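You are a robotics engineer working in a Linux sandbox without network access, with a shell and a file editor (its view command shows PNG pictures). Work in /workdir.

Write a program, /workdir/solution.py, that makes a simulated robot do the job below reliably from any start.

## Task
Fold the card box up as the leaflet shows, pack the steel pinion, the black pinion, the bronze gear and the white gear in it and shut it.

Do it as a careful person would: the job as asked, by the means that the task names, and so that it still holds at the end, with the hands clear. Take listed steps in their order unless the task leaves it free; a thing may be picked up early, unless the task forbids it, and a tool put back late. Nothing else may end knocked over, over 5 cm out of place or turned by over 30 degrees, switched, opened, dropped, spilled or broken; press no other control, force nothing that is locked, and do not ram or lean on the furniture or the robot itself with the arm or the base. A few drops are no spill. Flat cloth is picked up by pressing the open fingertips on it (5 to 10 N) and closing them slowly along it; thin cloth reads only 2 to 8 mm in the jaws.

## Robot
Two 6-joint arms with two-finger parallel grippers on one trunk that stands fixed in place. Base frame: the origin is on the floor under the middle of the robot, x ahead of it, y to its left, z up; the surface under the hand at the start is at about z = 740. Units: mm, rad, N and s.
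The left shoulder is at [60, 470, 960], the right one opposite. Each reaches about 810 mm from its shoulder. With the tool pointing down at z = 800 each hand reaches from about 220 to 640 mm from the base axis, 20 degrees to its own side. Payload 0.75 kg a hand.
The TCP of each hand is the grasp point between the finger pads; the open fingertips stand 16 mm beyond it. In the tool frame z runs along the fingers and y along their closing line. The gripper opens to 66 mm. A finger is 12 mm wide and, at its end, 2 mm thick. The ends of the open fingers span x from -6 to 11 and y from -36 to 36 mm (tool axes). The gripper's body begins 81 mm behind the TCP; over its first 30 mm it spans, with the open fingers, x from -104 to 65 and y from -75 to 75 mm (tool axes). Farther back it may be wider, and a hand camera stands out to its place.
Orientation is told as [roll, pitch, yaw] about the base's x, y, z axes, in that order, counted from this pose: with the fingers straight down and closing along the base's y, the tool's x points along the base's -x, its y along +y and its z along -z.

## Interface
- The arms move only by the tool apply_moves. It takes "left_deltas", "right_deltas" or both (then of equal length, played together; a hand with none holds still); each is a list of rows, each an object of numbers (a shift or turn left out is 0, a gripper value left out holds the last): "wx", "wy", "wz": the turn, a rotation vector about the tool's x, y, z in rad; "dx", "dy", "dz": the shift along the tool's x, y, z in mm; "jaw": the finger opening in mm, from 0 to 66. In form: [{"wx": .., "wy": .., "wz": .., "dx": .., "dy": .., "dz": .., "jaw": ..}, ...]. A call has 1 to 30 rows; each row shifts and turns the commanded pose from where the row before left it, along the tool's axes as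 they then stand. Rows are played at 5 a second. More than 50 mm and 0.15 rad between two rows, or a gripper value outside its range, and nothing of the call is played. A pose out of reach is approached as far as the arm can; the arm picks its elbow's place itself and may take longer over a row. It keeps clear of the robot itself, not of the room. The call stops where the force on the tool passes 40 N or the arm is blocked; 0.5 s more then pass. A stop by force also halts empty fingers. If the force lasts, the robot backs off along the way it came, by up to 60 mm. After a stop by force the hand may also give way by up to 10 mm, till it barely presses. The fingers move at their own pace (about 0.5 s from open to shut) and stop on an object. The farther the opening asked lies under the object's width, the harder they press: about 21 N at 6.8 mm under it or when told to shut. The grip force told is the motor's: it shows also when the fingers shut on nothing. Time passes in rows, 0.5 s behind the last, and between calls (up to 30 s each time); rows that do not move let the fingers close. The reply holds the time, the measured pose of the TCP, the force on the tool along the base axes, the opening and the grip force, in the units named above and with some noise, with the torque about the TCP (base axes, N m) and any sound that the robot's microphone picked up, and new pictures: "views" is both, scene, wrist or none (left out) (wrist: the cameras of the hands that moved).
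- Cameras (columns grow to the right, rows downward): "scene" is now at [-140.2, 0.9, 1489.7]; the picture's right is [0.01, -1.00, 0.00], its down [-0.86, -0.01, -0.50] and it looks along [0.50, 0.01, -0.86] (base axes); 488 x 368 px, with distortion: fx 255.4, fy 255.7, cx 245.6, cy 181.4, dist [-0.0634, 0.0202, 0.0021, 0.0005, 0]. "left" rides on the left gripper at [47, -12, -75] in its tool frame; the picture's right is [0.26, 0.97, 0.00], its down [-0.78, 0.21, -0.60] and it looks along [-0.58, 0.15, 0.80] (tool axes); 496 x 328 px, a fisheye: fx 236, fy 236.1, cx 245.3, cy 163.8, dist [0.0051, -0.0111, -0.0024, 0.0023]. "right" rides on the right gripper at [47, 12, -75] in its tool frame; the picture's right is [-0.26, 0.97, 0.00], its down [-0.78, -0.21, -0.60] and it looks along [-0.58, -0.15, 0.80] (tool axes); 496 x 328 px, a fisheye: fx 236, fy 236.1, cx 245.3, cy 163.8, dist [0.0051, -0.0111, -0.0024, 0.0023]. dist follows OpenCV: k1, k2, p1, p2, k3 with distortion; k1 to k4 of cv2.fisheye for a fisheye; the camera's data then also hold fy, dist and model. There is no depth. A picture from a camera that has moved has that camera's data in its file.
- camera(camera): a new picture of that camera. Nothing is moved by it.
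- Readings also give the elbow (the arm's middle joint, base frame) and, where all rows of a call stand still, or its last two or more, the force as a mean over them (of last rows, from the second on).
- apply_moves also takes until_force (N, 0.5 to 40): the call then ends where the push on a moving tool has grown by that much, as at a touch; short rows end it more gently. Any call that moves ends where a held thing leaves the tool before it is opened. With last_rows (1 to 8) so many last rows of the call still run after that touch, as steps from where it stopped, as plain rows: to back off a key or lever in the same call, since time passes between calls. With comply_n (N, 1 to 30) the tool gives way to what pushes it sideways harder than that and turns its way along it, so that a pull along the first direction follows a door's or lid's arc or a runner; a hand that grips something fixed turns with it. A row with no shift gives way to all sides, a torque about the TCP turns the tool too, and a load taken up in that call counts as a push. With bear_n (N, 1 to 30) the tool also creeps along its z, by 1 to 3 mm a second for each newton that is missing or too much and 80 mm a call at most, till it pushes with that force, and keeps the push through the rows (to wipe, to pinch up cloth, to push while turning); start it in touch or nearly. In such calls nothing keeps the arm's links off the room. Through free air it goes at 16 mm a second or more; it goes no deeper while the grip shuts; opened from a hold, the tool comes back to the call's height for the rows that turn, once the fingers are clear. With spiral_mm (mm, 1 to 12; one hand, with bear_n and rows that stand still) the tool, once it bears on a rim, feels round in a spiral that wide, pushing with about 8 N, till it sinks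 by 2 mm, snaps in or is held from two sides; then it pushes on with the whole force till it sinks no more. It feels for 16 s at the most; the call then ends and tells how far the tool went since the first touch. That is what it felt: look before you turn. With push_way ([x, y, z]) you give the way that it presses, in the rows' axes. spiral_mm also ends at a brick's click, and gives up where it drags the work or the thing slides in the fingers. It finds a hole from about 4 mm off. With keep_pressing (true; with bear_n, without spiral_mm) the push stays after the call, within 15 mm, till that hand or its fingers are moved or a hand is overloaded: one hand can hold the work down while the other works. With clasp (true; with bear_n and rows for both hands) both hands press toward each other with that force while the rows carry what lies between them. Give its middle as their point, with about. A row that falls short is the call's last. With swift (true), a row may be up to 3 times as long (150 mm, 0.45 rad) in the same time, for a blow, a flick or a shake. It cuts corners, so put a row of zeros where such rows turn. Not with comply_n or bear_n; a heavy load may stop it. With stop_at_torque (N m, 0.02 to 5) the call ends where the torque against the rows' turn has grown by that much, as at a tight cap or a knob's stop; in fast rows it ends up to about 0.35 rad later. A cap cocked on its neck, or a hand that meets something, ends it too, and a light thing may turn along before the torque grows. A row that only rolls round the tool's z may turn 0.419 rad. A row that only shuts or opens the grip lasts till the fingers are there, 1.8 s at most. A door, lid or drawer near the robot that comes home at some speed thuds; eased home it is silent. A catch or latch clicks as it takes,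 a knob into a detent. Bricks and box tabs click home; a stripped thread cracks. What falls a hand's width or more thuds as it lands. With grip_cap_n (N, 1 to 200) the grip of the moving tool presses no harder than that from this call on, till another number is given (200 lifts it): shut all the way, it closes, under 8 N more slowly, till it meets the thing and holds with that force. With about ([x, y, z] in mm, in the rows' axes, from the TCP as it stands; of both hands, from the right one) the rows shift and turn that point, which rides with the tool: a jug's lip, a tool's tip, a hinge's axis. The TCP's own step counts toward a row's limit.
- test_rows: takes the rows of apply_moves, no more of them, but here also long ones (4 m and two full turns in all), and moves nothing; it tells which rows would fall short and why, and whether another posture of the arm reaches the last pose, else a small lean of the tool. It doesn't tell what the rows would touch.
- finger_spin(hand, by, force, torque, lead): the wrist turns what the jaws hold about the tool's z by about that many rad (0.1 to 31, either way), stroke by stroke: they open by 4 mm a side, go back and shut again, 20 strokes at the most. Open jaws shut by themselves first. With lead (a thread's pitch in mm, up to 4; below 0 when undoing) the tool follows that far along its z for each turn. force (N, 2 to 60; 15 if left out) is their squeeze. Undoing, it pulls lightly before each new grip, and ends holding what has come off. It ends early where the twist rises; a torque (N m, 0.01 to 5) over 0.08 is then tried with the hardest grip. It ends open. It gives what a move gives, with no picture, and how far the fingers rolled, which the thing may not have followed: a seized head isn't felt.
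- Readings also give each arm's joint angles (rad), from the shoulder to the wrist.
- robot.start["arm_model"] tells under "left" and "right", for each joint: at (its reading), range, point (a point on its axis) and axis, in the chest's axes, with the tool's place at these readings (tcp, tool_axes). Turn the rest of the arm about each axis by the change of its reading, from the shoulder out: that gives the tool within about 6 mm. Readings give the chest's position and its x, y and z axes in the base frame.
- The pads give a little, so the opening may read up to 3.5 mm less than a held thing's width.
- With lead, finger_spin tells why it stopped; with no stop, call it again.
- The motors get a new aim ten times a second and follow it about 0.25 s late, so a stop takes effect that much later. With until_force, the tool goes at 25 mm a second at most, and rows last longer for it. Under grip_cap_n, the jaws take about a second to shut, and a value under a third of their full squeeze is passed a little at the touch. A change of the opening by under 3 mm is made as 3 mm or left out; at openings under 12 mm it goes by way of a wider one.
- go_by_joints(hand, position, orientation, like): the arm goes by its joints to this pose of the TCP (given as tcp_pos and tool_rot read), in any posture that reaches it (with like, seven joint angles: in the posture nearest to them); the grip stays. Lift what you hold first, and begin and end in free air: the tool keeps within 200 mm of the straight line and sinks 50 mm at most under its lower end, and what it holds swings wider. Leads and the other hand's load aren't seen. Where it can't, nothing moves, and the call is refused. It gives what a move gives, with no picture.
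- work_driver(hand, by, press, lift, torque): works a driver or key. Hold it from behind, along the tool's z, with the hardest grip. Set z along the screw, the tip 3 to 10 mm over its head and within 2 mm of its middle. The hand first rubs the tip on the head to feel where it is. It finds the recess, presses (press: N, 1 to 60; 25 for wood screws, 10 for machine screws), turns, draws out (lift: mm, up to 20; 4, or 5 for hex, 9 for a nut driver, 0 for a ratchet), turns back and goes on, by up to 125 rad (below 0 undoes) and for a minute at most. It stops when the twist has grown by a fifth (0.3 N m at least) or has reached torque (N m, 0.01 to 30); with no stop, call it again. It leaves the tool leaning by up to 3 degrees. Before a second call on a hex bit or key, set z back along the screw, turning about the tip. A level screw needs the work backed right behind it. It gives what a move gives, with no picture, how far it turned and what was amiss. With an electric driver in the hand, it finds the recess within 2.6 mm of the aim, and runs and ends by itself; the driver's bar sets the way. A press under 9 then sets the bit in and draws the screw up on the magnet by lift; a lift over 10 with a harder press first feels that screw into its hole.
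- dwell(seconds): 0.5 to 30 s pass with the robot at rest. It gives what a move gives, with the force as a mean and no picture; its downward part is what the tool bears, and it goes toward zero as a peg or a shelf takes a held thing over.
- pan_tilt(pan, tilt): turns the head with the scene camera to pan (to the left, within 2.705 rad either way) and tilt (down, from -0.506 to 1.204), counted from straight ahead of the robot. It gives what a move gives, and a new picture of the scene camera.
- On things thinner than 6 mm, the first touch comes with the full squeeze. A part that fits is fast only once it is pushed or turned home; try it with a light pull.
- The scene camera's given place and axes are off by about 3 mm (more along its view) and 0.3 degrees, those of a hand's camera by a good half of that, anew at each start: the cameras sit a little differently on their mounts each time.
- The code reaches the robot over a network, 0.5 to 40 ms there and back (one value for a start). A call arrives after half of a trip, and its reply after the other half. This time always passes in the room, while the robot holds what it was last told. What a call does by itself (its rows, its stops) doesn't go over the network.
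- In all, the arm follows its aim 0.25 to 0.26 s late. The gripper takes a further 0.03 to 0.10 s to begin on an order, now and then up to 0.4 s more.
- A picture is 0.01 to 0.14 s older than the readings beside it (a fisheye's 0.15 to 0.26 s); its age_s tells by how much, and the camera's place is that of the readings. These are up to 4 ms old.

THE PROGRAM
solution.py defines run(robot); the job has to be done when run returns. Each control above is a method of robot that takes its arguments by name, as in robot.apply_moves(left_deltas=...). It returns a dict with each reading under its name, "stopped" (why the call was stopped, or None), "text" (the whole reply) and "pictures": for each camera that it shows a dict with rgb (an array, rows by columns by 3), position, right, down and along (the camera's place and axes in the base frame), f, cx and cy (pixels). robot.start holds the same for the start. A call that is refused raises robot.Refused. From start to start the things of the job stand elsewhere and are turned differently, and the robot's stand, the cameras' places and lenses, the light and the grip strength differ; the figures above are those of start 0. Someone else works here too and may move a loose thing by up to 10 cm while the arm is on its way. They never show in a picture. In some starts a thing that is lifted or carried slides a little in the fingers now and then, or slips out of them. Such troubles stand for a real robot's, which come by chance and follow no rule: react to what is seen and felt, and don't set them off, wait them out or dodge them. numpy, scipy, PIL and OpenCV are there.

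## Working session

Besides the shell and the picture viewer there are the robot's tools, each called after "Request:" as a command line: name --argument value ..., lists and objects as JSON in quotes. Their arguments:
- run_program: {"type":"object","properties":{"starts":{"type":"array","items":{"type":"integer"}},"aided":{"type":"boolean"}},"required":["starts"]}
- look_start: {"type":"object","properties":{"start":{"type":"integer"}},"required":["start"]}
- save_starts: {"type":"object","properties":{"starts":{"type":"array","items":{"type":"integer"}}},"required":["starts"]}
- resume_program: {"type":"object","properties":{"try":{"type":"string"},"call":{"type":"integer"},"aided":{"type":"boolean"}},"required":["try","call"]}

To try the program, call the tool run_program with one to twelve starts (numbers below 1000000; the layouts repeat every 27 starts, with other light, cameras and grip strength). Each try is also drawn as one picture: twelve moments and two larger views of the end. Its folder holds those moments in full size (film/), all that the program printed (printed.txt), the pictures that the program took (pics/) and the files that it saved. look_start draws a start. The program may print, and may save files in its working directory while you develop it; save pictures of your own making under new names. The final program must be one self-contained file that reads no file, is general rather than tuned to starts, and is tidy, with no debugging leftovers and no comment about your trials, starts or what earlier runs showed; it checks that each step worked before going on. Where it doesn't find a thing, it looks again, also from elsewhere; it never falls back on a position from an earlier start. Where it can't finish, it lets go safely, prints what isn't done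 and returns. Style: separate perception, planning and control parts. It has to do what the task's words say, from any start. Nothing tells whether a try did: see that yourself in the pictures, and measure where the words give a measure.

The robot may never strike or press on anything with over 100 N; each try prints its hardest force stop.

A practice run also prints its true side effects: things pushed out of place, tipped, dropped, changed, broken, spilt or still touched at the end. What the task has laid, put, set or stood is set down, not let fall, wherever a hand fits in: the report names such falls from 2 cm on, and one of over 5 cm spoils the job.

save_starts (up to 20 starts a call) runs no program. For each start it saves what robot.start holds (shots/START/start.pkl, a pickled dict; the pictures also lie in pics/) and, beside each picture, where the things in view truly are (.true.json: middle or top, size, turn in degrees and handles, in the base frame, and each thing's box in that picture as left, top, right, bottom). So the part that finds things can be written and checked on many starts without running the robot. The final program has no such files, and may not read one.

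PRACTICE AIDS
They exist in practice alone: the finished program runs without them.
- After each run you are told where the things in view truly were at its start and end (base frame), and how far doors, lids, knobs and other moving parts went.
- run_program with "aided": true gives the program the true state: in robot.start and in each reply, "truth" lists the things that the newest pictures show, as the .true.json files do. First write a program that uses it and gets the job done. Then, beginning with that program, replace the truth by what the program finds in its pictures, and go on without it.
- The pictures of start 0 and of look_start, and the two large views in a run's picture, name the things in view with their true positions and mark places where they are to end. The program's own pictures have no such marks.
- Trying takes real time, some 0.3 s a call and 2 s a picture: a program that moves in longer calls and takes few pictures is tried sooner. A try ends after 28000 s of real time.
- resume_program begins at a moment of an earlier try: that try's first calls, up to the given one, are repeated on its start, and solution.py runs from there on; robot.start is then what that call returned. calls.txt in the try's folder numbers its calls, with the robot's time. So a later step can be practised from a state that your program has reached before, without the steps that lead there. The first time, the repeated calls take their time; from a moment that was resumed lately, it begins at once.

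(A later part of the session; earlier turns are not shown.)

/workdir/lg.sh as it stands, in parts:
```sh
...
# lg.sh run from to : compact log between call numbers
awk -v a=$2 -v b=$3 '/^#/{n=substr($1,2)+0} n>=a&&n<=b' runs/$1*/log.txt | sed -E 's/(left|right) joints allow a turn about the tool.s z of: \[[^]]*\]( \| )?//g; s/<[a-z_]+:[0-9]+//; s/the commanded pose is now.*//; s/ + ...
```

Request:
run_program --starts '[63,335,336,337,338,339,340,341,342,343,344,345]' --aided true

```text
start 63: the program ran to its end; ended at 873 s after 441 calls; force stops 1, the hardest at 41 N; side effects: none; picture: runs/069_start63/film.png
truly, at the start (base frame, mm): card box middle [289.0, -8.0, 741.0], turned -29.0 degrees; steel pinion middle [546.0, 78.0, 749.0], turned 76.0 degrees; card box inside top [289.0, -7.0, 743.0], turned -29.0 degrees; black pinion middle [517.0, 230.0, 749.0], turned 18.0 degrees; bronze gear middle [504.0, -19.0, 749.0], turned 160.0 degrees; white gear middle [500.0, -100.0, 749.0], turned 42.0 degrees; card box right front ear middle [331.0, -155.0, 741.0], turned to 0.0 degrees (shut 90.0, open 0.0); card box right side middle [383.0, -61.0, 741.0], turned to 0.0 degrees (shut 90.0, open 0.0); card box front wall middle [236.0, -103.0, 742.0], turned to 0.0 degrees (shut 90.0, open 0.0); card box left lid wing middle [307.0, 227.0, 741.0], turned to 0.0 degrees (shut 90.0, open 0.0); card box wall top middle [222.0, -129.0, 742.0], turned to 0.0 degrees (shut 90.0, open 0.0); card box left back ear middle [246.0, 138.0, 741.0], turned to 0.0 degrees (shut 90.0, open 0.0); card box lid middle [391.0, 176.0, 741.0], turned to -0.0 degrees (shut 90.0, open 0.0); card box inner wall middle [207.0, -155.0, 742.0], turned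 to 0.0 degrees (shut 90.0, open 0.0); card box back wall middle [341.0, 86.0, 741.0], turned to 0.0 degrees (shut 90.0, open 0.0); card box right back ear middle [435.0, 33.0, 741.0], turned to 0.0 degrees (shut 90.0, open 0.0)
truly, at the end (base frame, mm): card box middle [384.0, 42.0, 741.0], turned 3.0 degrees; steel pinion middle [490.0, 441.0, 749.0], turned 75.0 degrees; card box inside top [384.0, 43.0, 743.0], turned 3.0 degrees; black pinion middle [565.0, 456.0, 749.0], turned 17.0 degrees; bronze gear middle [540.0, -378.0, 749.0], turned 161.0 degrees; white gear middle [559.0, -463.0, 749.0], turned 42.0 degrees; card box lid flap middle [365.0, 351.0, 742.0], turned to 0.1 degrees (shut 90.0, open 0.0); card box left lid wing middle [274.0, 250.0, 742.0], turned to 0.3 degrees (shut 90.0, open 0.0); card box lid middle [371.0, 252.0, 742.0], turned to -0.2 degrees (shut 90.0, open 0.0); card box right lid wing middle [468.0, 262.0, 742.0], turned to 0.2 degrees (shut 90.0, open 0.0); card box back wall middle [377.0, 150.0, 742.0], turned to 0.1 degrees (shut 90.0, open 0.0); card box left back ear middle [327.0, 118.0, 768.0], turned to 86.5 degrees (shut 90.0, open 0.0); card box right back ear middle [437.0, 125.0, 773.0], turned to 86.2 degrees (shut 90.0, open 0.0); wax tub middle [730.0, 530.0, 773.0], turned -90.0 degrees
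truly, parts that move: card box right front ear turns from 90 (shut) to 0 (open) degrees: 0 at the start, -65.7 to 146 on the way, 81.8 at the end; card box right side turns from 90 (shut) to 0 (open) degrees: 0 at the start, 0 to 157.2 on the way, 78.3 at the end; card box front wall turns from 90 (shut) to 0 (open) degrees: 0 at the start, -0.1 to 90.5 on the way, 21.7 at the end; card box left lid wing turns from 90 (shut) to 0 (open) degrees: 0 at the start, 0 to 0.4 on the way, 0.3 at the end; card box wall top turns from 90 (shut) to 0 (open) degrees: 0 at the start, -0.3 to 97.7 on the way, 51.8 at the end; card box left back ear turns from 90 (shut) to 0 (open) degrees: 0 at the start, -53.7 to 147.4 on the way, 86.5 at the end; card box lid turns from 90 (shut) to 0 (open) degrees: -0 at the start, -0.4 to -0 on the way, -0.2 at the end; card box inner wall turns from 90 (shut) to 0 (open) degrees: 0 at the start, 0 to 45.6 on the way, 31.9 at the end
group 2
locking the front wall: INJECTED before pull
locking the front wall: stopped in row 8 (left hand): the force on the tool passed its limit at 41 N (the readings are from after the stop); the commanded pose is now the measured one
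stopped at locking the front wall
calls 441 pics 66 t 873 real 648 {'the gears aside': 4, 'the front wall': 4}

start 335: the program ran to its end; ended at 1186 s after 598 calls; force stops 0; side effects: none; picture: runs/069_start335/film.png
truly, at the start (base frame, mm): card box middle [342.0, -103.0, 741.0], turned 9.0 degrees; steel pinion middle [508.0, 215.0, 749.0], turned -77.0 degrees; card box inside top [342.0, -101.0, 743.0], turned 9.0 degrees; black pinion middle [473.0, 148.0, 749.0], turned -107.0 degrees; bronze gear middle [500.0, -1.0, 749.0], turned -25.0 degrees; white gear middle [521.0, -77.0, 749.0], turned 4.0 degrees; card box front wall middle [360.0, -210.0, 741.0], turned to -0.0 degrees (shut 90.0, open 0.0); card box wall top middle [365.0, -239.0, 741.0], turned to -0.0 degrees (shut 90.0, open 0.0); card box inner wall middle [370.0, -268.0, 741.0], turned to -0.0 degrees (shut 90.0, open 0.0); card box right front ear middle [466.0, -191.0, 741.0], turned to -0.0 degrees (shut 90.0, open 0.0); card box right side middle [449.0, -85.0, 741.0], turned to -0.0 degrees (shut 90.0, open 0.0); card box left front ear middle [253.0, -227.0, 741.0], turned to -0.0 degrees (shut 90.0, open 0.0); card box lid middle [308.0, 105.0, 741.0], turned to 0.0 degrees (shut 90.0, open 0.0); card box right lid wing middle [403.0, 125.0, 741.0], turned to 0.0 degrees (shut 90.0, open 0.0); card box left side middle [235.0, -121.0, 741.0], turned to -0.0 degrees (shut 90.0, open 0.0); card box lid flap middle [291.0, 202.0, 741.0], turned to 0.0 degrees (shut 90.0, open 0.0)
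truly, at the end (base frame, mm): black pinion middle [332.0, 42.0, 752.0], turned -107.0 degrees
truly, parts that move: card box front wall turns from 90 (shut) to 0 (open) degrees: -0 at the start, -0.2 to 90.5 on the way, 89.5 at the end; card box wall top turns from 90 (shut) to 0 (open) degrees: -0 at the start, -0.3 to 97.7 on the way, 89.9 at the end; card box inner wall turns from 90 (shut) to 0 (open) degrees: -0 at the start, -0 to 98.9 on the way, 89.4 at the end; card box right front ear turns from 90 (shut) to 0 (open) degrees: -0 at the start, -67.8 to 147.9 on the way, 89.6 at the end; card box right side turns from 90 (shut) to 0 (open) degrees: -0 at the start, -0 to 157.8 on the way, 90.8 at the end; card box left front ear turns from 90 (shut) to 0 (open) degrees: -0 at the start, -55.9 to 147.1 on the way, 89.6 at the end; card box lid turns from 90 (shut) to 0 (open) degrees: 0 at the start, -1.9 to 90.1 on the way, 90 at the end; card box right lid wing turns from 90 (shut) to 0 (open) degrees: 0 at the start, -0.1 to 149.5 on the way, 88.9 at the end
group 2
locking the front wall: INJECTED before pull
DONE
calls 598 pics 82 t 1186 real 1023 {'the gears aside': 4, 'the front wall': 2, 'the gears': 4}

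start 336: the program ran to its end; ended at 1171 s after 582 calls; force stops 0; side effects: none; picture: runs/069_start336/film.png
truly, at the start (base frame, mm): card box middle [315.0, 109.0, 741.0], turned 16.0 degrees; steel pinion middle [520.0, 81.0, 749.0], turned 63.0 degrees; card box inside top [315.0, 111.0, 743.0], turned 16.0 degrees; black pinion middle [536.0, 279.0, 749.0], turned 7.0 degrees; bronze gear middle [506.0, -2.0, 749.0], turned 14.0 degrees; white gear middle [462.0, -153.0, 749.0], turned 142.0 degrees; card box right back ear middle [389.0, 243.0, 741.0], turned to 0.0 degrees (shut 90.0, open 0.0); card box right side middle [419.0, 139.0, 741.0], turned to -0.0 degrees (shut 90.0, open 0.0); card box right lid wing middle [349.0, 342.0, 741.0], turned to 0.0 degrees (shut 90.0, open 0.0); card box inner wall middle [362.0, -52.0, 741.0], turned to -0.0 degrees (shut 90.0, open 0.0); card box back wall middle [285.0, 213.0, 741.0], turned to -0.0 degrees (shut 90.0, open 0.0); card box wall top middle [354.0, -23.0, 741.0], turned to -0.0 degrees (shut 90.0, open 0.0); card box front wall middle [345.0, 5.0, 741.0], turned to -0.0 degrees (shut 90.0, open 0.0); card box lid middle [256.0, 312.0, 741.0], turned to 0.0 degrees (shut 90.0, open 0.0); card box left front ear middle [241.0, -24.0, 741.0], turned to -0.0 degrees (shut 90.0, open 0.0); card box right front ear middle [449.0, 36.0, 741.0], turned to -0.0 degrees (shut 90.0, open 0.0)
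truly, at the end (base frame, mm): black pinion middle [328.0, 44.0, 752.0], turned 2.0 degrees
truly, parts that move: card box right back ear turns from 90 (shut) to 0 (open) degrees: 0 at the start, -71.1 to 147.4 on the way, 89.5 at the end; card box right side turns from 90 (shut) to 0 (open) degrees: -0 at the start, -0 to 158.8 on the way, 89.9 at the end; card box right lid wing turns from 90 (shut) to 0 (open) degrees: 0 at the start, 0 to 150.5 on the way, 89.1 at the end; card box inner wall turns from 90 (shut) to 0 (open) degrees: -0 at the start, -0 to 98.3 on the way, 88.5 at the end; card box back wall turns from 90 (shut) to 0 (open) degrees: -0 at the start, -0.1 to 90.6 on the way, 87.6 at the end; card box wall top turns from 90 (shut) to 0 (open) degrees: -0 at the start, -0.3 to 97.9 on the way, 90.7 at the end; card box front wall turns from 90 (shut) to 0 (open) degrees: -0 at the start, -0.3 to 90.6 on the way, 89.5 at the end; card box lid turns from 90 (shut) to 0 (open) degrees: 0 at the start, -1.8 to 92.7 on the way, 92.7 at the end
group 1
setting the gears aside: no gear is in the fingers
shutting the lid: INJECTED after tuck
DONE
calls 582 pics 82 t 1171 real 985 {'the gears aside': 5, 'the gears': 4, 'the lid': 2}

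start 337: the program ran to its end; ended at 1175 s after 583 calls; force stops 0; side effects: none; picture: runs/069_start337/film.png
truly, at the start (base frame, mm): card box middle [368.0, -177.0, 741.0], turned 14.0 degrees; steel pinion middle [568.0, 171.0, 749.0], turned -148.0 degrees; card box inside top [368.0, -175.0, 743.0], turned 14.0 degrees; black pinion middle [603.0, 52.0, 749.0], turned -98.0 degrees; bronze gear middle [583.0, -49.0, 749.0], turned -64.0 degrees; white gear middle [568.0, -163.0, 749.0], turned -59.0 degrees; card box lid flap middle [295.0, 124.0, 741.0], turned to 0.0 degrees (shut 90.0, open 0.0); card box front wall middle [394.0, -282.0, 741.0], turned to -0.0 degrees (shut 90.0, open 0.0); card box left side middle [263.0, -202.0, 741.0], turned to -0.0 degrees (shut 90.0, open 0.0); card box right side middle [473.0, -151.0, 741.0], turned to -0.0 degrees (shut 90.0, open 0.0); card box lid middle [318.0, 29.0, 741.0], turned to 0.0 degrees (shut 90.0, open 0.0); card box right lid wing middle [412.0, 55.0, 741.0], turned to 0.0 degrees (shut 90.0, open 0.0); card box back wall middle [343.0, -72.0, 741.0], turned to -0.0 degrees (shut 90.0, open 0.0); card box wall top middle [401.0, -311.0, 741.0], turned to -0.0 degrees (shut 90.0, open 0.0); card box left front ear middle [288.0, -307.0, 741.0], turned to -0.0 degrees (shut 90.0, open 0.0); card box right front ear middle [498.0, -256.0, 741.0], turned to -0.0 degrees (shut 90.0, open 0.0)
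truly, at the end (base frame, mm): steel pinion middle [322.0, 55.0, 752.0], turned -147.0 degrees
truly, parts that move: card box lid flap turns from 90 (shut) to 0 (open) degrees: 0 at the start, -35.3 to 112.8 on the way, 86.9 at the end; card box front wall turns from 90 (shut) to 0 (open) degrees: -0 at the start, -0.1 to 90.6 on the way, 89.5 at the end; card box left side turns from 90 (shut) to 0 (open) degrees: -0 at the start, -0 to 153.5 on the way, 90 at the end; card box right side turns from 90 (shut) to 0 (open) degrees: -0 at the start, -0 to 156.3 on the way, 89.8 at the end; card box lid turns from 90 (shut) to 0 (open) degrees: 0 at the start, -2.3 to 92.8 on the way, 92.8 at the end; card box right lid wing turns from 90 (shut) to 0 (open) degrees: 0 at the start, 0 to 152.3 on the way, 89.2 at the end; card box back wall turns from 90 (shut) to 0 (open) degrees: -0 at the start, -1.5 to 90.5 on the way, 87.6 at the end; card box wall top turns from 90 (shut) to 0 (open) degrees: -0 at the start, -0.3 to 97.9 on the way, 90.5 at the end
group 0
shutting the lid: INJECTED before tuck
DONE
calls 583 pics 80 t 1175 real 1004 {'the gears aside': 4, 'the gears': 4, 'the lid': 2}

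start 338: the program ran to its end; ended at 1195 s after 612 calls; force stops 0; side effects: none; picture: runs/069_start338/film.png
truly, at the start (base frame, mm): card box middle [350.0, -101.0, 741.0], turned 4.0 degrees; steel pinion middle [574.0, 145.0, 749.0], turned -79.0 degrees; card box inside top [350.0, -99.0, 743.0], turned 4.0 degrees; black pinion middle [527.0, 24.0, 749.0], turned 175.0 degrees; bronze gear middle [590.0, -94.0, 749.0], turned -72.0 degrees; white gear middle [546.0, -251.0, 749.0], turned -40.0 degrees; card box front wall middle [357.0, -209.0, 741.0], turned to -0.0 degrees (shut 90.0, open 0.0); card box wall top middle [359.0, -239.0, 741.0], turned to -0.0 degrees (shut 90.0, open 0.0); card box inner wall middle [361.0, -268.0, 741.0], turned to -0.0 degrees (shut 90.0, open 0.0); card box left front ear middle [249.0, -215.0, 741.0], turned to -0.0 degrees (shut 90.0, open 0.0); card box right front ear middle [465.0, -202.0, 741.0], turned to -0.0 degrees (shut 90.0, open 0.0); card box left lid wing middle [239.0, 107.0, 741.0], turned to 0.0 degrees (shut 90.0, open 0.0); card box lid middle [337.0, 110.0, 741.0], turned to 0.0 degrees (shut 90.0, open 0.0); card box left back ear middle [235.0, -1.0, 741.0], turned to 0.0 degrees (shut 90.0, open 0.0); card box back wall middle [343.0, 7.0, 741.0], turned to -0.0 degrees (shut 90.0, open 0.0); card box left side middle [242.0, -108.0, 741.0], turned to -0.0 degrees (shut 90.0, open 0.0)
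truly, at the end (base frame, mm): steel pinion middle [330.0, 51.0, 752.0], turned -80.0 degrees
truly, parts that move: card box front wall turns from 90 (shut) to 0 (open) degrees: -0 at the start, -0.1 to 90.6 on the way, 89.5 at the end; card box wall top turns from 90 (shut) to 0 (open) degrees: -0 at the start, -0.2 to 97.8 on the way, 91.9 at the end; card box inner wall turns from 90 (shut) to 0 (open) degrees: -0 at the start, -0 to 98.8 on the way, 87.3 at the end; card box left front ear turns from 90 (shut) to 0 (open) degrees: -0 at the start, -62 to 147.6 on the way, 89.6 at the end; card box right front ear turns from 90 (shut) to 0 (open) degrees: -0 at the start, -49.6 to 147 on the way, 89.6 at the end; card box left lid wing turns from 90 (shut) to 0 (open) degrees: 0 at the start, 0 to 151.8 on the way, 89.9 at the end; card box lid turns from 90 (shut) to 0 (open) degrees: 0 at the start, -1.6 to 92.8 on the way, 92.8 at the end; card box left back ear turns from 90 (shut) to 0 (open) degrees: 0 at the start, -62 to 146.4 on the way, 89.5 at the end
group 0
shutting the lid: INJECTED before tuck
DONE
calls 612 pics 82 t 1195 real 985 {'the gears aside': 4, 'the gears': 4, 'the lid': 2}

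start 339: the program ran to its end; ended at 1202 s after 604 calls; force stops 0; side effects: none; picture: runs/069_start339/film.png
truly, at the start (base frame, mm): card box middle [310.0, -11.0, 741.0], turned 6.0 degrees; steel pinion middle [533.0, 94.0, 749.0], turned -93.0 degrees; card box inside top [310.0, -9.0, 743.0], turned 6.0 degrees; black pinion middle [562.0, 16.0, 749.0], turned 89.0 degrees; bronze gear middle [582.0, -62.0, 749.0], turned -84.0 degrees; white gear middle [530.0, -166.0, 749.0], turned -89.0 degrees; card box back wall middle [299.0, 97.0, 741.0], turned to -0.0 degrees (shut 90.0, open 0.0); card box right back ear middle [406.0, 108.0, 741.0], turned to 0.0 degrees (shut 90.0, open 0.0); card box lid middle [288.0, 199.0, 741.0], turned to 0.0 degrees (shut 90.0, open 0.0); card box right lid wing middle [384.0, 213.0, 741.0], turned to 0.0 degrees (shut 90.0, open 0.0); card box right side middle [418.0, 1.0, 741.0], turned to -0.0 degrees (shut 90.0, open 0.0); card box left back ear middle [192.0, 85.0, 741.0], turned to 0.0 degrees (shut 90.0, open 0.0); card box left lid wing middle [191.0, 192.0, 741.0], turned to 0.0 degrees (shut 90.0, open 0.0); card box left side middle [203.0, -22.0, 741.0], turned to -0.0 degrees (shut 90.0, open 0.0); card box lid flap middle [277.0, 297.0, 741.0], turned to 0.0 degrees (shut 90.0, open 0.0); card box front wall middle [322.0, -118.0, 741.0], turned to -0.0 degrees (shut 90.0, open 0.0)
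truly, at the end (base frame, mm): black pinion middle [331.0, 53.0, 752.0], turned 90.0 degrees
truly, parts that move: card box back wall turns from 90 (shut) to 0 (open) degrees: -0 at the start, -0.6 to 91.1 on the way, 87.7 at the end; card box right back ear turns from 90 (shut) to 0 (open) degrees: 0 at the start, -60.3 to 146.2 on the way, 89.5 at the end; card box lid turns from 90 (shut) to 0 (open) degrees: 0 at the start, -2.5 to 93 on the way, 93 at the end; card box right lid wing turns from 90 (shut) to 0 (open) degrees: 0 at the start, 0 to 149.5 on the way, 89 at the end; card box right side turns from 90 (shut) to 0 (open) degrees: -0 at the start, -0 to 155.3 on the way, 89.6 at the end; card box left back ear turns from 90 (shut) to 0 (open) degrees: 0 at the start, -55.3 to 147 on the way, 89.5 at the end; card box left lid wing turns from 90 (shut) to 0 (open) degrees: 0 at the start, 0 to 151.4 on the way, 89.9 at the end; card box left side turns from 90 (shut) to 0 (open) degrees: -0 at the start, -0 to 153.8 on the way, 89.6 at the end
group 0
setting the gears aside: the gear is no longer there
shutting the lid: INJECTED before tuck
shutting the lid: a wing has caught on a side wall
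DONE
calls 604 pics 83 t 1202 real 1028 {'the gears aside': 5, 'the gears': 4, 'the lid': 3}

start 340: the program ran to its end; ended at 864 s after 432 calls; force stops 0; side effects: none; picture: runs/069_start340/film.png
truly, at the start (base frame, mm): card box middle [328.0, 12.0, 741.0], turned 15.0 degrees; steel pinion middle [513.0, 221.0, 749.0], turned -106.0 degrees; card box inside top [328.0, 14.0, 743.0], turned 15.0 degrees; black pinion middle [554.0, 144.0, 749.0], turned -82.0 degrees; bronze gear middle [547.0, 25.0, 749.0], turned 134.0 degrees; white gear middle [550.0, -78.0, 749.0], turned -26.0 degrees; card box right lid wing middle [366.0, 245.0, 741.0], turned to 0.0 degrees (shut 90.0, open 0.0); card box right back ear middle [404.0, 144.0, 741.0], turned to 0.0 degrees (shut 90.0, open 0.0); card box lid middle [272.0, 216.0, 741.0], turned to 0.0 degrees (shut 90.0, open 0.0); card box back wall middle [300.0, 116.0, 741.0], turned to -0.0 degrees (shut 90.0, open 0.0); card box lid flap middle [246.0, 311.0, 741.0], turned to 0.0 degrees (shut 90.0, open 0.0); card box front wall middle [357.0, -93.0, 741.0], turned to -0.0 degrees (shut 90.0, open 0.0); card box wall top middle [365.0, -121.0, 741.0], turned to -0.0 degrees (shut 90.0, open 0.0); card box right side middle [432.0, 40.0, 741.0], turned to -0.0 degrees (shut 90.0, open 0.0); card box inner wall middle [372.0, -150.0, 741.0], turned to -0.0 degrees (shut 90.0, open 0.0); card box left front ear middle [252.0, -120.0, 741.0], turned to -0.0 degrees (shut 90.0, open 0.0)
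truly, at the end (base frame, mm): card box middle [387.0, 40.0, 741.0], turned 6.0 degrees; steel pinion middle [552.0, 462.0, 749.0], turned -106.0 degrees; card box inside top [386.0, 41.0, 743.0], turned 6.0 degrees; black pinion middle [474.0, 451.0, 749.0], turned -82.0 degrees; bronze gear middle [536.0, 381.0, 749.0], turned 133.0 degrees; white gear middle [554.0, -455.0, 749.0], turned -28.0 degrees; card box lid flap middle [355.0, 348.0, 742.0], turned to 0.2 degrees (shut 90.0, open 0.0); card box lid middle [365.0, 250.0, 742.0], turned to -0.1 degrees (shut 90.0, open 0.0); card box left lid wing middle [268.0, 243.0, 742.0], turned to 0.2 degrees (shut 90.0, open 0.0); card box right lid wing middle [462.0, 263.0, 742.0], turned to 0.1 degrees (shut 90.0, open 0.0); card box back wall middle [375.0, 148.0, 742.0], turned to 0.1 degrees (shut 90.0, open 0.0); card box left back ear middle [326.0, 114.0, 768.0], turned to 87.1 degrees (shut 90.0, open 0.0); card box right back ear middle [436.0, 125.0, 773.0], turned to 86.2 degrees (shut 90.0, open 0.0)
truly, parts that move: card box right lid wing turns from 90 (shut) to 0 (open) degrees: 0 at the start, 0 to 0.2 on the way, 0.1 at the end; card box right back ear turns from 90 (shut) to 0 (open) degrees: 0 at the start, -58.8 to 146.7 on the way, 86.2 at the end; card box lid turns from 90 (shut) to 0 (open) degrees: 0 at the start, -0.2 to 0.1 on the way, -0.1 at the end; card box back wall turns from 90 (shut) to 0 (open) degrees: -0 at the start, -0.3 to 0.3 on the way, 0.1 at the end; card box lid flap turns from 90 (shut) to 0 (open) degrees: 0 at the start, 0 to 0.3 on the way, 0.2 at the end; card box front wall turns from 90 (shut) to 0 (open) degrees: -0 at the start, -0.1 to 90.5 on the way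, 14.6 at the end; card box wall top turns from 90 (shut) to 0 (open) degrees: -0 at the start, -0.1 to 97.5 on the way, 52.4 at the end; card box right side turns from 90 (shut) to 0 (open) degrees: -0 at the start, -0 to 155 on the way, 78.6 at the end
group 2
locking the front wall: INJECTED before pull
stopped at locking the front wall
calls 432 pics 64 t 864 real 659 {'the gears aside': 4, 'the front wall': 4}

start 341: the program ran to its end; ended at 865 s after 432 calls; force stops 0; side effects: none; picture: runs/069_start341/film.png
truly, at the start (base frame, mm): card box middle [316.0, 78.0, 741.0], turned 33.0 degrees; steel pinion middle [522.0, 225.0, 749.0], turned -134.0 degrees; card box inside top [315.0, 79.0, 743.0], turned 33.0 degrees; black pinion middle [506.0, 82.0, 749.0], turned 122.0 degrees; bronze gear middle [513.0, -49.0, 749.0], turned -73.0 degrees; white gear middle [538.0, -154.0, 749.0], turned -90.0 degrees; card box left front ear middle [285.0, -71.0, 741.0], turned to -0.0 degrees (shut 90.0, open 0.0); card box inner wall middle [409.0, -62.0, 741.0], turned to -0.0 degrees (shut 90.0, open 0.0); card box wall top middle [392.0, -37.0, 741.0], turned to -0.0 degrees (shut 90.0, open 0.0); card box back wall middle [257.0, 168.0, 741.0], turned to -0.0 degrees (shut 90.0, open 0.0); card box front wall middle [376.0, -12.0, 741.0], turned to -0.0 degrees (shut 90.0, open 0.0); card box right back ear middle [347.0, 227.0, 741.0], turned to 0.0 degrees (shut 90.0, open 0.0); card box right side middle [407.0, 138.0, 741.0], turned to -0.0 degrees (shut 90.0, open 0.0); card box lid middle [200.0, 254.0, 741.0], turned to -0.0 degrees (shut 90.0, open 0.0); card box left back ear middle [167.0, 108.0, 741.0], turned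 to 0.0 degrees (shut 90.0, open 0.0); card box right lid wing middle [279.0, 311.0, 741.0], turned to 0.0 degrees (shut 90.0, open 0.0)
truly, at the end (base frame, mm): card box middle [385.0, 37.0, 741.0], turned 4.0 degrees; steel pinion middle [556.0, 464.0, 749.0], turned -134.0 degrees; card box inside top [385.0, 39.0, 743.0], turned 4.0 degrees; black pinion middle [475.0, 449.0, 749.0], turned 121.0 degrees; bronze gear middle [494.0, -408.0, 749.0], turned -73.0 degrees; white gear middle [562.0, -457.0, 749.0], turned -90.0 degrees; card box lid flap middle [365.0, 346.0, 742.0], turned to 0.4 degrees (shut 90.0, open 0.0); card box left lid wing middle [274.0, 245.0, 742.0], turned to 0.3 degrees (shut 90.0, open 0.0); card box lid middle [371.0, 248.0, 742.0], turned to -0.2 degrees (shut 90.0, open 0.0); card box right lid wing middle [468.0, 258.0, 742.0], turned to 0.2 degrees (shut 90.0, open 0.0); card box back wall middle [378.0, 146.0, 742.0], turned to 0.1 degrees (shut 90.0, open 0.0); card box left back ear middle [328.0, 114.0, 767.0], turned to 86.4 degrees (shut 90.0, open 0.0); card box right back ear middle [437.0, 121.0, 773.0], turned to 86.2 degrees (shut 90.0, open 0.0)
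truly, parts that move: card box left front ear turns from 90 (shut) to 0 (open) degrees: -0 at the start, -65.1 to 147.6 on the way, 86.3 at the end; card box inner wall turns from 90 (shut) to 0 (open) degrees: -0 at the start, -0 to 43.9 on the way, 30.2 at the end; card box wall top turns from 90 (shut) to 0 (open) degrees: -0 at the start, -0.2 to 97.8 on the way, 52.8 at the end; card box back wall turns from 90 (shut) to 0 (open) degrees: -0 at the start, -1.4 to 0.3 on the way, 0.1 at the end; card box front wall turns from 90 (shut) to 0 (open) degrees: -0 at the start, -0.1 to 90.6 on the way, 15 at the end; card box right back ear turns from 90 (shut) to 0 (open) degrees: 0 at the start, -65 to 146.8 on the way, 86.2 at the end; card box right side turns from 90 (shut) to 0 (open) degrees: -0 at the start, -0 to 157 on the way, 80.1 at the end; card box lid turns from 90 (shut) to 0 (open) degrees: -0 at the start, -0.3 to 0.1 on the way, -0.2 at the end
group 2
locking the front wall: INJECTED before pull
stopped at locking the front wall
calls 432 pics 64 t 866 real 671 {'the gears aside': 4, 'the front wall': 4}

start 342: the program ran to its end; ended at 1155 s after 571 calls; force stops 0; side effects: none; picture: runs/069_start342/film.png
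truly, at the start (base frame, mm): card box middle [269.0, -22.0, 741.0], turned -17.0 degrees; steel pinion middle [494.0, -222.0, 749.0], turned 72.0 degrees; card box inside top [269.0, -20.0, 743.0], turned -17.0 degrees; black pinion middle [507.0, 32.0, 749.0], turned -69.0 degrees; bronze gear middle [487.0, 114.0, 749.0], turned 65.0 degrees; white gear middle [456.0, -102.0, 749.0], turned 82.0 degrees; card box back wall middle [301.0, 82.0, 741.0], turned to -0.0 degrees (shut 90.0, open 0.0); card box lid middle [331.0, 180.0, 741.0], turned to 0.0 degrees (shut 90.0, open 0.0); card box right front ear middle [340.0, -157.0, 741.0], turned to -0.0 degrees (shut 90.0, open 0.0); card box right back ear middle [404.0, 49.0, 741.0], turned to 0.0 degrees (shut 90.0, open 0.0); card box right lid wing middle [425.0, 154.0, 741.0], turned to 0.0 degrees (shut 90.0, open 0.0); card box left back ear middle [197.0, 113.0, 741.0], turned to 0.0 degrees (shut 90.0, open 0.0); card box left lid wing middle [239.0, 212.0, 741.0], turned to 0.0 degrees (shut 90.0, open 0.0); card box right side middle [372.0, -54.0, 741.0], turned to -0.0 degrees (shut 90.0, open 0.0); card box wall top middle [228.0, -154.0, 741.0], turned to -0.0 degrees (shut 90.0, open 0.0); card box front wall middle [237.0, -125.0, 741.0], turned to -0.0 degrees (shut 90.0, open 0.0)
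truly, at the end (base frame, mm): bronze gear middle [318.0, 38.0, 752.0], turned 66.0 degrees
truly, parts that move: card box back wall turns from 90 (shut) to 0 (open) degrees: -0 at the start, -0.1 to 90.6 on the way, 87.7 at the end; card box lid turns from 90 (shut) to 0 (open) degrees: 0 at the start, -1.7 to 93 on the way, 93 at the end; card box right front ear turns from 90 (shut) to 0 (open) degrees: -0 at the start, -67.4 to 146.5 on the way, 89.6 at the end; card box right back ear turns from 90 (shut) to 0 (open) degrees: 0 at the start, -67.3 to 146.2 on the way, 89.4 at the end; card box right lid wing turns from 90 (shut) to 0 (open) degrees: 0 at the start, 0 to 150.6 on the way, 89.4 at the end; card box left back ear turns from 90 (shut) to 0 (open) degrees: 0 at the start, -65.8 to 147.5 on the way, 87 at the end; card box left lid wing turns from 90 (shut) to 0 (open) degrees: 0 at the start, 0 to 150.8 on the way, 89.8 at the end; card box right side turns from 90 (shut) to 0 (open) degrees: -0 at the start, -0 to 157.7 on the way, 89.8 at the end
group 1
setting the gears aside: no gear is in the fingers
shutting the lid: INJECTED after tuck
DONE
calls 571 pics 82 t 1154 real 922 {'the gears aside': 5, 'the gears': 4, 'the lid': 2}

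start 343: the program ran to its end; ended at 1135 s after 567 calls; force stops 0; side effects: none; picture: runs/069_start343/film.png
truly, at the start (base frame, mm): card box middle [330.0, -117.0, 741.0], turned -16.0 degrees; steel pinion middle [518.0, 217.0, 749.0], turned 156.0 degrees; card box inside top [331.0, -116.0, 743.0], turned -16.0 degrees; black pinion middle [549.0, 77.0, 749.0], turned -112.0 degrees; bronze gear middle [551.0, -3.0, 749.0], turned 179.0 degrees; white gear middle [529.0, -175.0, 749.0], turned -103.0 degrees; card box lid middle [388.0, 86.0, 741.0], turned to 0.0 degrees (shut 90.0, open 0.0); card box left lid wing middle [296.0, 116.0, 741.0], turned to 0.0 degrees (shut 90.0, open 0.0); card box back wall middle [360.0, -13.0, 741.0], turned to -0.0 degrees (shut 90.0, open 0.0); card box left back ear middle [256.0, 16.0, 741.0], turned to 0.0 degrees (shut 90.0, open 0.0); card box lid flap middle [415.0, 180.0, 741.0], turned to 0.0 degrees (shut 90.0, open 0.0); card box right lid wing middle [483.0, 62.0, 741.0], turned to 0.0 degrees (shut 90.0, open 0.0); card box front wall middle [301.0, -221.0, 741.0], turned to -0.0 degrees (shut 90.0, open 0.0); card box right back ear middle [464.0, -43.0, 741.0], turned to 0.0 degrees (shut 90.0, open 0.0); card box right side middle [434.0, -147.0, 741.0], turned to -0.0 degrees (shut 90.0, open 0.0); card box left side middle [226.0, -87.0, 741.0], turned to -0.0 degrees (shut 90.0, open 0.0)
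truly, at the end (base frame, mm): steel pinion middle [330.0, 39.0, 752.0], turned 156.0 degrees
truly, parts that move: card box lid turns from 90 (shut) to 0 (open) degrees: 0 at the start, -1.9 to 94.3 on the way, 94.3 at the end; card box left lid wing turns from 90 (shut) to 0 (open) degrees: 0 at the start, -0.3 to 150.7 on the way, 89.3 at the end; card box back wall turns from 90 (shut) to 0 (open) degrees: -0 at the start, -1.1 to 90.6 on the way, 87.7 at the end; card box left back ear turns from 90 (shut) to 0 (open) degrees: 0 at the start, -66.3 to 147.4 on the way, 86.6 at the end; card box lid flap turns from 90 (shut) to 0 (open) degrees: 0 at the start, -38.6 to 120.6 on the way, 85.5 at the end; card box right lid wing turns from 90 (shut) to 0 (open) degrees: 0 at the start, 0 to 148.9 on the way, 88.8 at the end; card box front wall turns from 90 (shut) to 0 (open) degrees: -0 at the start, -0.1 to 90.5 on the way, 89.5 at the end; card box right back ear turns from 90 (shut) to 0 (open) degrees: 0 at the start, -64.3 to 145.8 on the way, 89.5 at the end
group 3
DONE
calls 567 pics 77 t 1135 real 953 {'the gears aside': 4, 'the gears': 4}

start 344: the program ran to its end; ended at 1145 s after 571 calls; force stops 0; side effects: none; picture: runs/069_start344/film.png
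truly, at the start (base frame, mm): card box middle [339.0, -81.0, 741.0], turned 1.0 degrees; steel pinion middle [497.0, 198.0, 749.0], turned 14.0 degrees; card box inside top [339.0, -79.0, 743.0], turned 1.0 degrees; black pinion middle [498.0, 93.0, 749.0], turned -64.0 degrees; bronze gear middle [505.0, -22.0, 749.0], turned -8.0 degrees; white gear middle [534.0, -116.0, 749.0], turned -58.0 degrees; card box lid flap middle [334.0, 229.0, 741.0], turned to 0.0 degrees (shut 90.0, open 0.0); card box lid middle [336.0, 131.0, 741.0], turned to 0.0 degrees (shut 90.0, open 0.0); card box right lid wing middle [433.0, 136.0, 741.0], turned to 0.0 degrees (shut 90.0, open 0.0); card box left lid wing middle [238.0, 132.0, 741.0], turned to 0.0 degrees (shut 90.0, open 0.0); card box back wall middle [337.0, 28.0, 741.0], turned to -0.0 degrees (shut 90.0, open 0.0); card box front wall middle [341.0, -189.0, 741.0], turned to -0.0 degrees (shut 90.0, open 0.0); card box wall top middle [341.0, -219.0, 741.0], turned to -0.0 degrees (shut 90.0, open 0.0); card box right back ear middle [445.0, 29.0, 741.0], turned to 0.0 degrees (shut 90.0, open 0.0); card box left front ear middle [233.0, -190.0, 741.0], turned to -0.0 degrees (shut 90.0, open 0.0); card box inner wall middle [342.0, -248.0, 741.0], turned to -0.0 degrees (shut 90.0, open 0.0)
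truly, at the end (base frame, mm): bronze gear middle [326.0, -16.0, 752.0], turned -9.0 degrees
truly, parts that move: card box lid flap turns from 90 (shut) to 0 (open) degrees: 0 at the start, -36.9 to 112.2 on the way, 86.9 at the end; card box lid turns from 90 (shut) to 0 (open) degrees: 0 at the start, -1.9 to 92.9 on the way, 92.9 at the end; card box right lid wing turns from 90 (shut) to 0 (open) degrees: 0 at the start, 0 to 150.5 on the way, 89.3 at the end; card box left lid wing turns from 90 (shut) to 0 (open) degrees: 0 at the start, 0 to 151.8 on the way, 90.1 at the end; card box back wall turns from 90 (shut) to 0 (open) degrees: -0 at the start, -0.2 to 90.8 on the way, 87.6 at the end; card box front wall turns from 90 (shut) to 0 (open) degrees: -0 at the start, -0.2 to 90.5 on the way, 89.5 at the end; card box wall top turns from 90 (shut) to 0 (open) degrees: -0 at the start, -0.4 to 97.8 on the way, 91.5 at the end; card box right back ear turns from 90 (shut) to 0 (open) degrees: 0 at the start, -63.3 to 146.1 on the way, 89.4 at the end
group 1
setting the gears aside: no gear is in the fingers
shutting the lid: INJECTED after tuck
DONE
calls 571 pics 80 t 1145 real 966 {'the gears aside': 5, 'the gears': 4, 'the lid': 2}

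start 345: the program ran to its end; ended at 1153 s after 583 calls; force stops 0; side effects: none; picture: runs/069_start345/film.png
truly, at the start (base frame, mm): card box middle [327.0, -9.0, 741.0], turned -27.0 degrees; steel pinion middle [569.0, 97.0, 749.0], turned 27.0 degrees; card box inside top [328.0, -8.0, 743.0], turned -27.0 degrees; black pinion middle [557.0, 198.0, 749.0], turned -14.0 degrees; bronze gear middle [545.0, -72.0, 749.0], turned 109.0 degrees; white gear middle [556.0, -229.0, 749.0], turned 121.0 degrees; card box lid middle [422.0, 179.0, 741.0], turned to -0.0 degrees (shut 90.0, open 0.0); card box back wall middle [376.0, 87.0, 741.0], turned to -0.0 degrees (shut 90.0, open 0.0); card box left lid wing middle [337.0, 226.0, 741.0], turned to 0.0 degrees (shut 90.0, open 0.0); card box right lid wing middle [511.0, 138.0, 741.0], turned to 0.0 degrees (shut 90.0, open 0.0); card box left back ear middle [279.0, 135.0, 741.0], turned to 0.0 degrees (shut 90.0, open 0.0); card box right back ear middle [472.0, 38.0, 741.0], turned to 0.0 degrees (shut 90.0, open 0.0); card box lid flap middle [466.0, 267.0, 741.0], turned to 0.0 degrees (shut 90.0, open 0.0); card box left side middle [230.0, 39.0, 741.0], turned to -0.0 degrees (shut 90.0, open 0.0); card box right side middle [423.0, -58.0, 741.0], turned to -0.0 degrees (shut 90.0, open 0.0); card box right front ear middle [375.0, -154.0, 741.0], turned to -0.0 degrees (shut 90.0, open 0.0)
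truly, at the end (base frame, mm): card box middle [367.0, 32.0, 741.0], turned -1.0 degrees; steel pinion middle [398.0, 65.0, 752.0], turned 25.0 degrees; card box inside top [367.0, 34.0, 743.0], turned -1.0 degrees; black pinion middle [335.0, 65.0, 752.0], turned -14.0 degrees; bronze gear middle [333.0, 10.0, 752.0], turned 109.0 degrees; white gear middle [398.0, 8.0, 752.0], turned 121.0 degrees; card box lid flap middle [370.0, 168.0, 944.0], turned to 62.1 degrees (shut 90.0, open 0.0); card box lid middle [370.0, 167.0, 855.0], turned to 29.8 degrees (shut 90.0, open 0.0); card box left lid wing middle [292.0, 150.0, 863.0], turned to 89.9 degrees (shut 90.0, open 0.0); card box right lid wing middle [446.0, 147.0, 863.0], turned to 90.9 degrees (shut 90.0, open 0.0); card box back wall middle [369.0, 132.0, 761.0], turned to 47.0 degrees (shut 90.0, open 0.0); card box left back ear middle [316.0, 113.0, 768.0], turned to 87.1 degrees (shut 90.0, open 0.0)
truly, parts that move: card box lid turns from 90 (shut) to 0 (open) degrees: -0 at the start, -2 to 59.8 on the way, 29.8 at the end; card box back wall turns from 90 (shut) to 0 (open) degrees: -0 at the start, -1.2 to 91.2 on the way, 47 at the end; card box left lid wing turns from 90 (shut) to 0 (open) degrees: 0 at the start, 0 to 151.5 on the way, 89.9 at the end; card box right lid wing turns from 90 (shut) to 0 (open) degrees: 0 at the start, 0 to 152.2 on the way, 90.9 at the end; card box left back ear turns from 90 (shut) to 0 (open) degrees: 0 at the start, -62 to 147.6 on the way, 87.1 at the end; card box right back ear turns from 90 (shut) to 0 (open) degrees: 0 at the start, -49.1 to 147.2 on the way, 86.8 at the end; card box lid flap turns from 90 (shut) to 0 (open) degrees: 0 at the start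, -38.7 to 107.8 on the way, 62.1 at the end; card box left side turns from 90 (shut) to 0 (open) degrees: -0 at the start, -0 to 155.9 on the way, 89.8 at the end
group 0
folding the far wing: stopped in row 7 (left hand): the arm was blocked; the commanded pose is now the measured one
shutting the lid: INJECTED before tuck
shutting the lid: a wing has caught on a side wall
shutting the lid: a wing has caught on a side wall
stopped at shutting the lid
calls 583 pics 83 t 1153 real 979 {'the gears aside': 4, 'the gears': 4, 'the lid': 4}
```

```bash
cd /workdir; for s in 340 335; do echo "### $s"; awk '/INJECTED before pull/{f=1} f{print; if(++n>34) exit}' runs/069_start$s/log.txt | sed -E 's/<[a-z_]+:[0-9]+//; s/(st|bl|br|wh)\([^)]*\) ?//g' | grep -v "pic \|go_by\|inspect" | cut -c1-170; done; grep -B4 "INJECTED before pull" runs/069_start340/log.txt | cut -c1-190
```

```text
### 340
!!  INJECTED before pull
#375 let_go:1225  R(2,-71,13) e(3,5,1) F(4,5,-4) j66 Fr=89 In=40 
#376 let_go:1227  R(-102,-547,168) e(4,4,-2) F(9,0,-1) j66 Fr=52 Rim=53 In=21 fF=87 nF=87 
#377 let_go:1225  L(-2,21,8) e(1,-2,2) F(-4,1,-4) j0  
#378 let_go:1227  L(-64,487,172) e(0,-1,2) F(9,1,0) j66 box(380,35,2,0) 
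   LOOK (384,36,2.2) err(1.1,1.2,0.1) Fr=49 Rim=54 In=23 fS=91 fB=89 fF=85 nS=89 nB=87 nF=87 
== 382 t739 locking the front wall
#383 approach:1191  L(0,58,110) e(-1,-3,0) F(-7,8,2) j0  
#385 hold:1213  L(-4,23,10) e(-5,3,-6) F(-6,6,4) j0  
#386 hold:1214  L(-3,23,6) e(-3,0,-1) F(-1,4,14) j0  
#387 hold:1215  L(-3,23,6) e(0,0,-0) F(-3,4,27) j0  
#388 roll_front:1528  R(3,-150,42) e(2,-1,-3) F(-9,-5,4) j66  
#389 roll_front:1531  L(-3,23,6) e(0,0,-0) F(5,4,25) j0 R(1,-90,43) e(2,0,-1) F(-10,-8,13) j63 Fr=70 Rim=77 In=36 
#390 roll_front:1531  L(-3,23,6) e(0,0,-0) F(3,5,27) j0 R(3,-79,7) e(3,-3,-4) F(-11,-12,5) j66 Fr=52 Rim=53 In=38 fS=92 nS=92 
#391 roll_front:1534  L(-3,23,6) e(0,1,-0) F(2,-1,27) j0 R(5,-104,10) e(5,-5,-3) F(-13,-19,5) j66 Fr=15 fS=87 fF=70 
#392 roll_front:1535  R(-4,-83,104) e(3,0,-5) F(9,9,-4) j66 box(384,39,4,0) Fr=27 fS=78 fF=83 
#393 lock_front:1546  R(-2,-80,64) e(4,0,-2) F(3,3,4) j20  
#394 lock_front:1546  R(-6,-81,63) e(0,0,-3) F(14,17,-3) j20  
#395 lock_front:1546  R(-6,-81,65) e(0,0,-1) F(14,18,-2) j20  
#396 lock_front:1547  R(-7,-81,55) e(-1,-1,-5) F(3,4,4) j20  
#397 lock_front:1549  R(-10,-84,42) e(-3,-3,-12) F(4,3,4) j20  
#398 lock_front:1549  R(-11,-85,42) e(-3,-4,-13) F(-5,-8,8) j20 Fr=19 
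#399 lock_front:1549  R(-10,-85,41) e(-3,-4,-13) F(-2,-3,14) j20 Fr=14 
#400 let_go:1225  R(-7,-81,54) e(0,0,-0) F(-2,-2,-6) j20 Fr=16 
#401 let_go:1227  R(-125,-548,170) e(5,1,-0) F(10,0,-2) j66  
#402 let_go:1225  L(-2,20,8) e(3,1,2) F(1,0,-4) j0  
#403 let_go:1227  L(-51,488,172) e(0,0,2) F(9,2,1) j66  
### 335
!!  INJECTED before pull
#390 let_go:1225  R(-1,-76,10) e(-2,2,-2) F(0,0,-2) j66 In=45 
#391 let_go:1227  R(-90,-554,167) e(-3,-1,-3) F(10,-1,-2) j66 Fr=52 Rim=54 In=23 fF=87 nF=88 
#392 let_go:1225  L(-4,25,6) e(0,0,0) F(2,-3,-5) j0  
#393 let_go:1227  L(-67,486,172) e(-1,-2,2) F(10,0,2) j66  
   LOOK (378,34,0.8) err(1.1,0.3,-0.5) Fr=51 Rim=60[+7] In=17[-6] fS=91 fB=88 fF=87 nS=90 nB=87 nF=87 
== 397 t757 locking the front wall
#398 approach:1191  L(0,60,110) e(-1,0,0) F(-9,8,1) j0  
#400 hold:1213  L(-2,24,14) e(-3,4,-2) F(-2,2,4) j0  
#401 hold:1214  L(-3,25,5) e(-4,4,-2) F(-7,8,13) j0  
#402 hold:1215  L(-3,24,5) e(0,0,-0) F(12,-13,22) j0  
#403 roll_front:1528  R(-1,-154,40) e(-2,-2,-5) F(-8,-6,5) j66  
#404 roll_front:1531  L(-3,24,5) e(0,0,-0) F(5,-1,20) j0 R(-1,-92,43) e(-1,1,-2) F(-9,-8,13) j64 Fr=73 Rim=75 In=39 
#405 roll_front:1531  L(-3,24,5) e(0,0,-0) F(3,1,24) j0 R(0,-77,8) e(0,1,-3) F(-8,-8,4) j66 Fr=86 Rim=53 In=89 fS=92 fF=90 nF=90 
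#406 roll_front:1534  L(-3,26,5) e(-1,1,-0) F(-2,0,24) j0 R(3,-104,8) e(0,-4,-4) F(-6,-12,5) j66 box(376,31,0,0) Fr=90 Rim=80 In=99 heard: click, click
#407 roll_front:1535  R(2,-78,104) e(0,2,-4) F(10,11,-3) j66  
#408 lock_front:1546  R(2,-77,62) e(-1,0,-4) F(4,4,4) j20  
#409 lock_front:1546  R(2,-78,62) e(-1,0,-4) F(4,6,-5) j20  
#410 lock_front:1546  R(1,-78,63) e(-1,-1,-3) F(-3,-2,-7) j20  
#411 lock_front:1546  R(2,-77,67) e(0,0,1) F(4,5,-4) j20  
#412 lock_front:1547  R(3,-78,59) e(0,-1,-1) F(-1,-2,8) j20  
#413 lock_front:1549  R(3,-78,59) e(0,0,-0) F(3,5,13) j20  
#414 lock_front:1549  R(3,-78,59) e(0,0,-1) F(-6,-8,14) j20 Rim=84 In=95 
#415 lock_front:1549  R(3,-78,59) e(0,0,-1) F(-7,-11,17) j20 Rim=91 In=88 
#416 let_go:1225  R(5,-77,64) e(1,2,4) F(-3,-5,-6) j20  
#417 let_go:1227  R(-83,-551,168) e(-2,1,-2) F(11,0,-1) j66  
#418 let_go:1225  L(-2,25,6) e(2,0,1) F(6,-7,-6) j0  
#419 let_go:1227  L(-77,486,172) e(-2,-2,2) F(11,1,0) j66  
#371 hold:1214<roll_front:1523  L(-4,23,6) e(-3,1,-1) F(0,4,13) j0  
#372 hold:1215<roll_front:1523  L(-4,23,6) e(0,0,-0) F(6,-8,22) j0  
#373 roll_front:1525<lock_front:1543  R(1,-177,40) e(4,0,-2) F(-8,-6,3) j66  
#374 roll_front:1531<lock_front:1543  L(-4,23,6) e(0,0,-0) F(8,0,24) j0 R(2,-75,8) e(4,1,-3) F(-11,-10,4) j66 Fr=90 Rim=98 In=45 fS=90 nS=90 fF=90 nF=90 
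!!  INJECTED before pull
```

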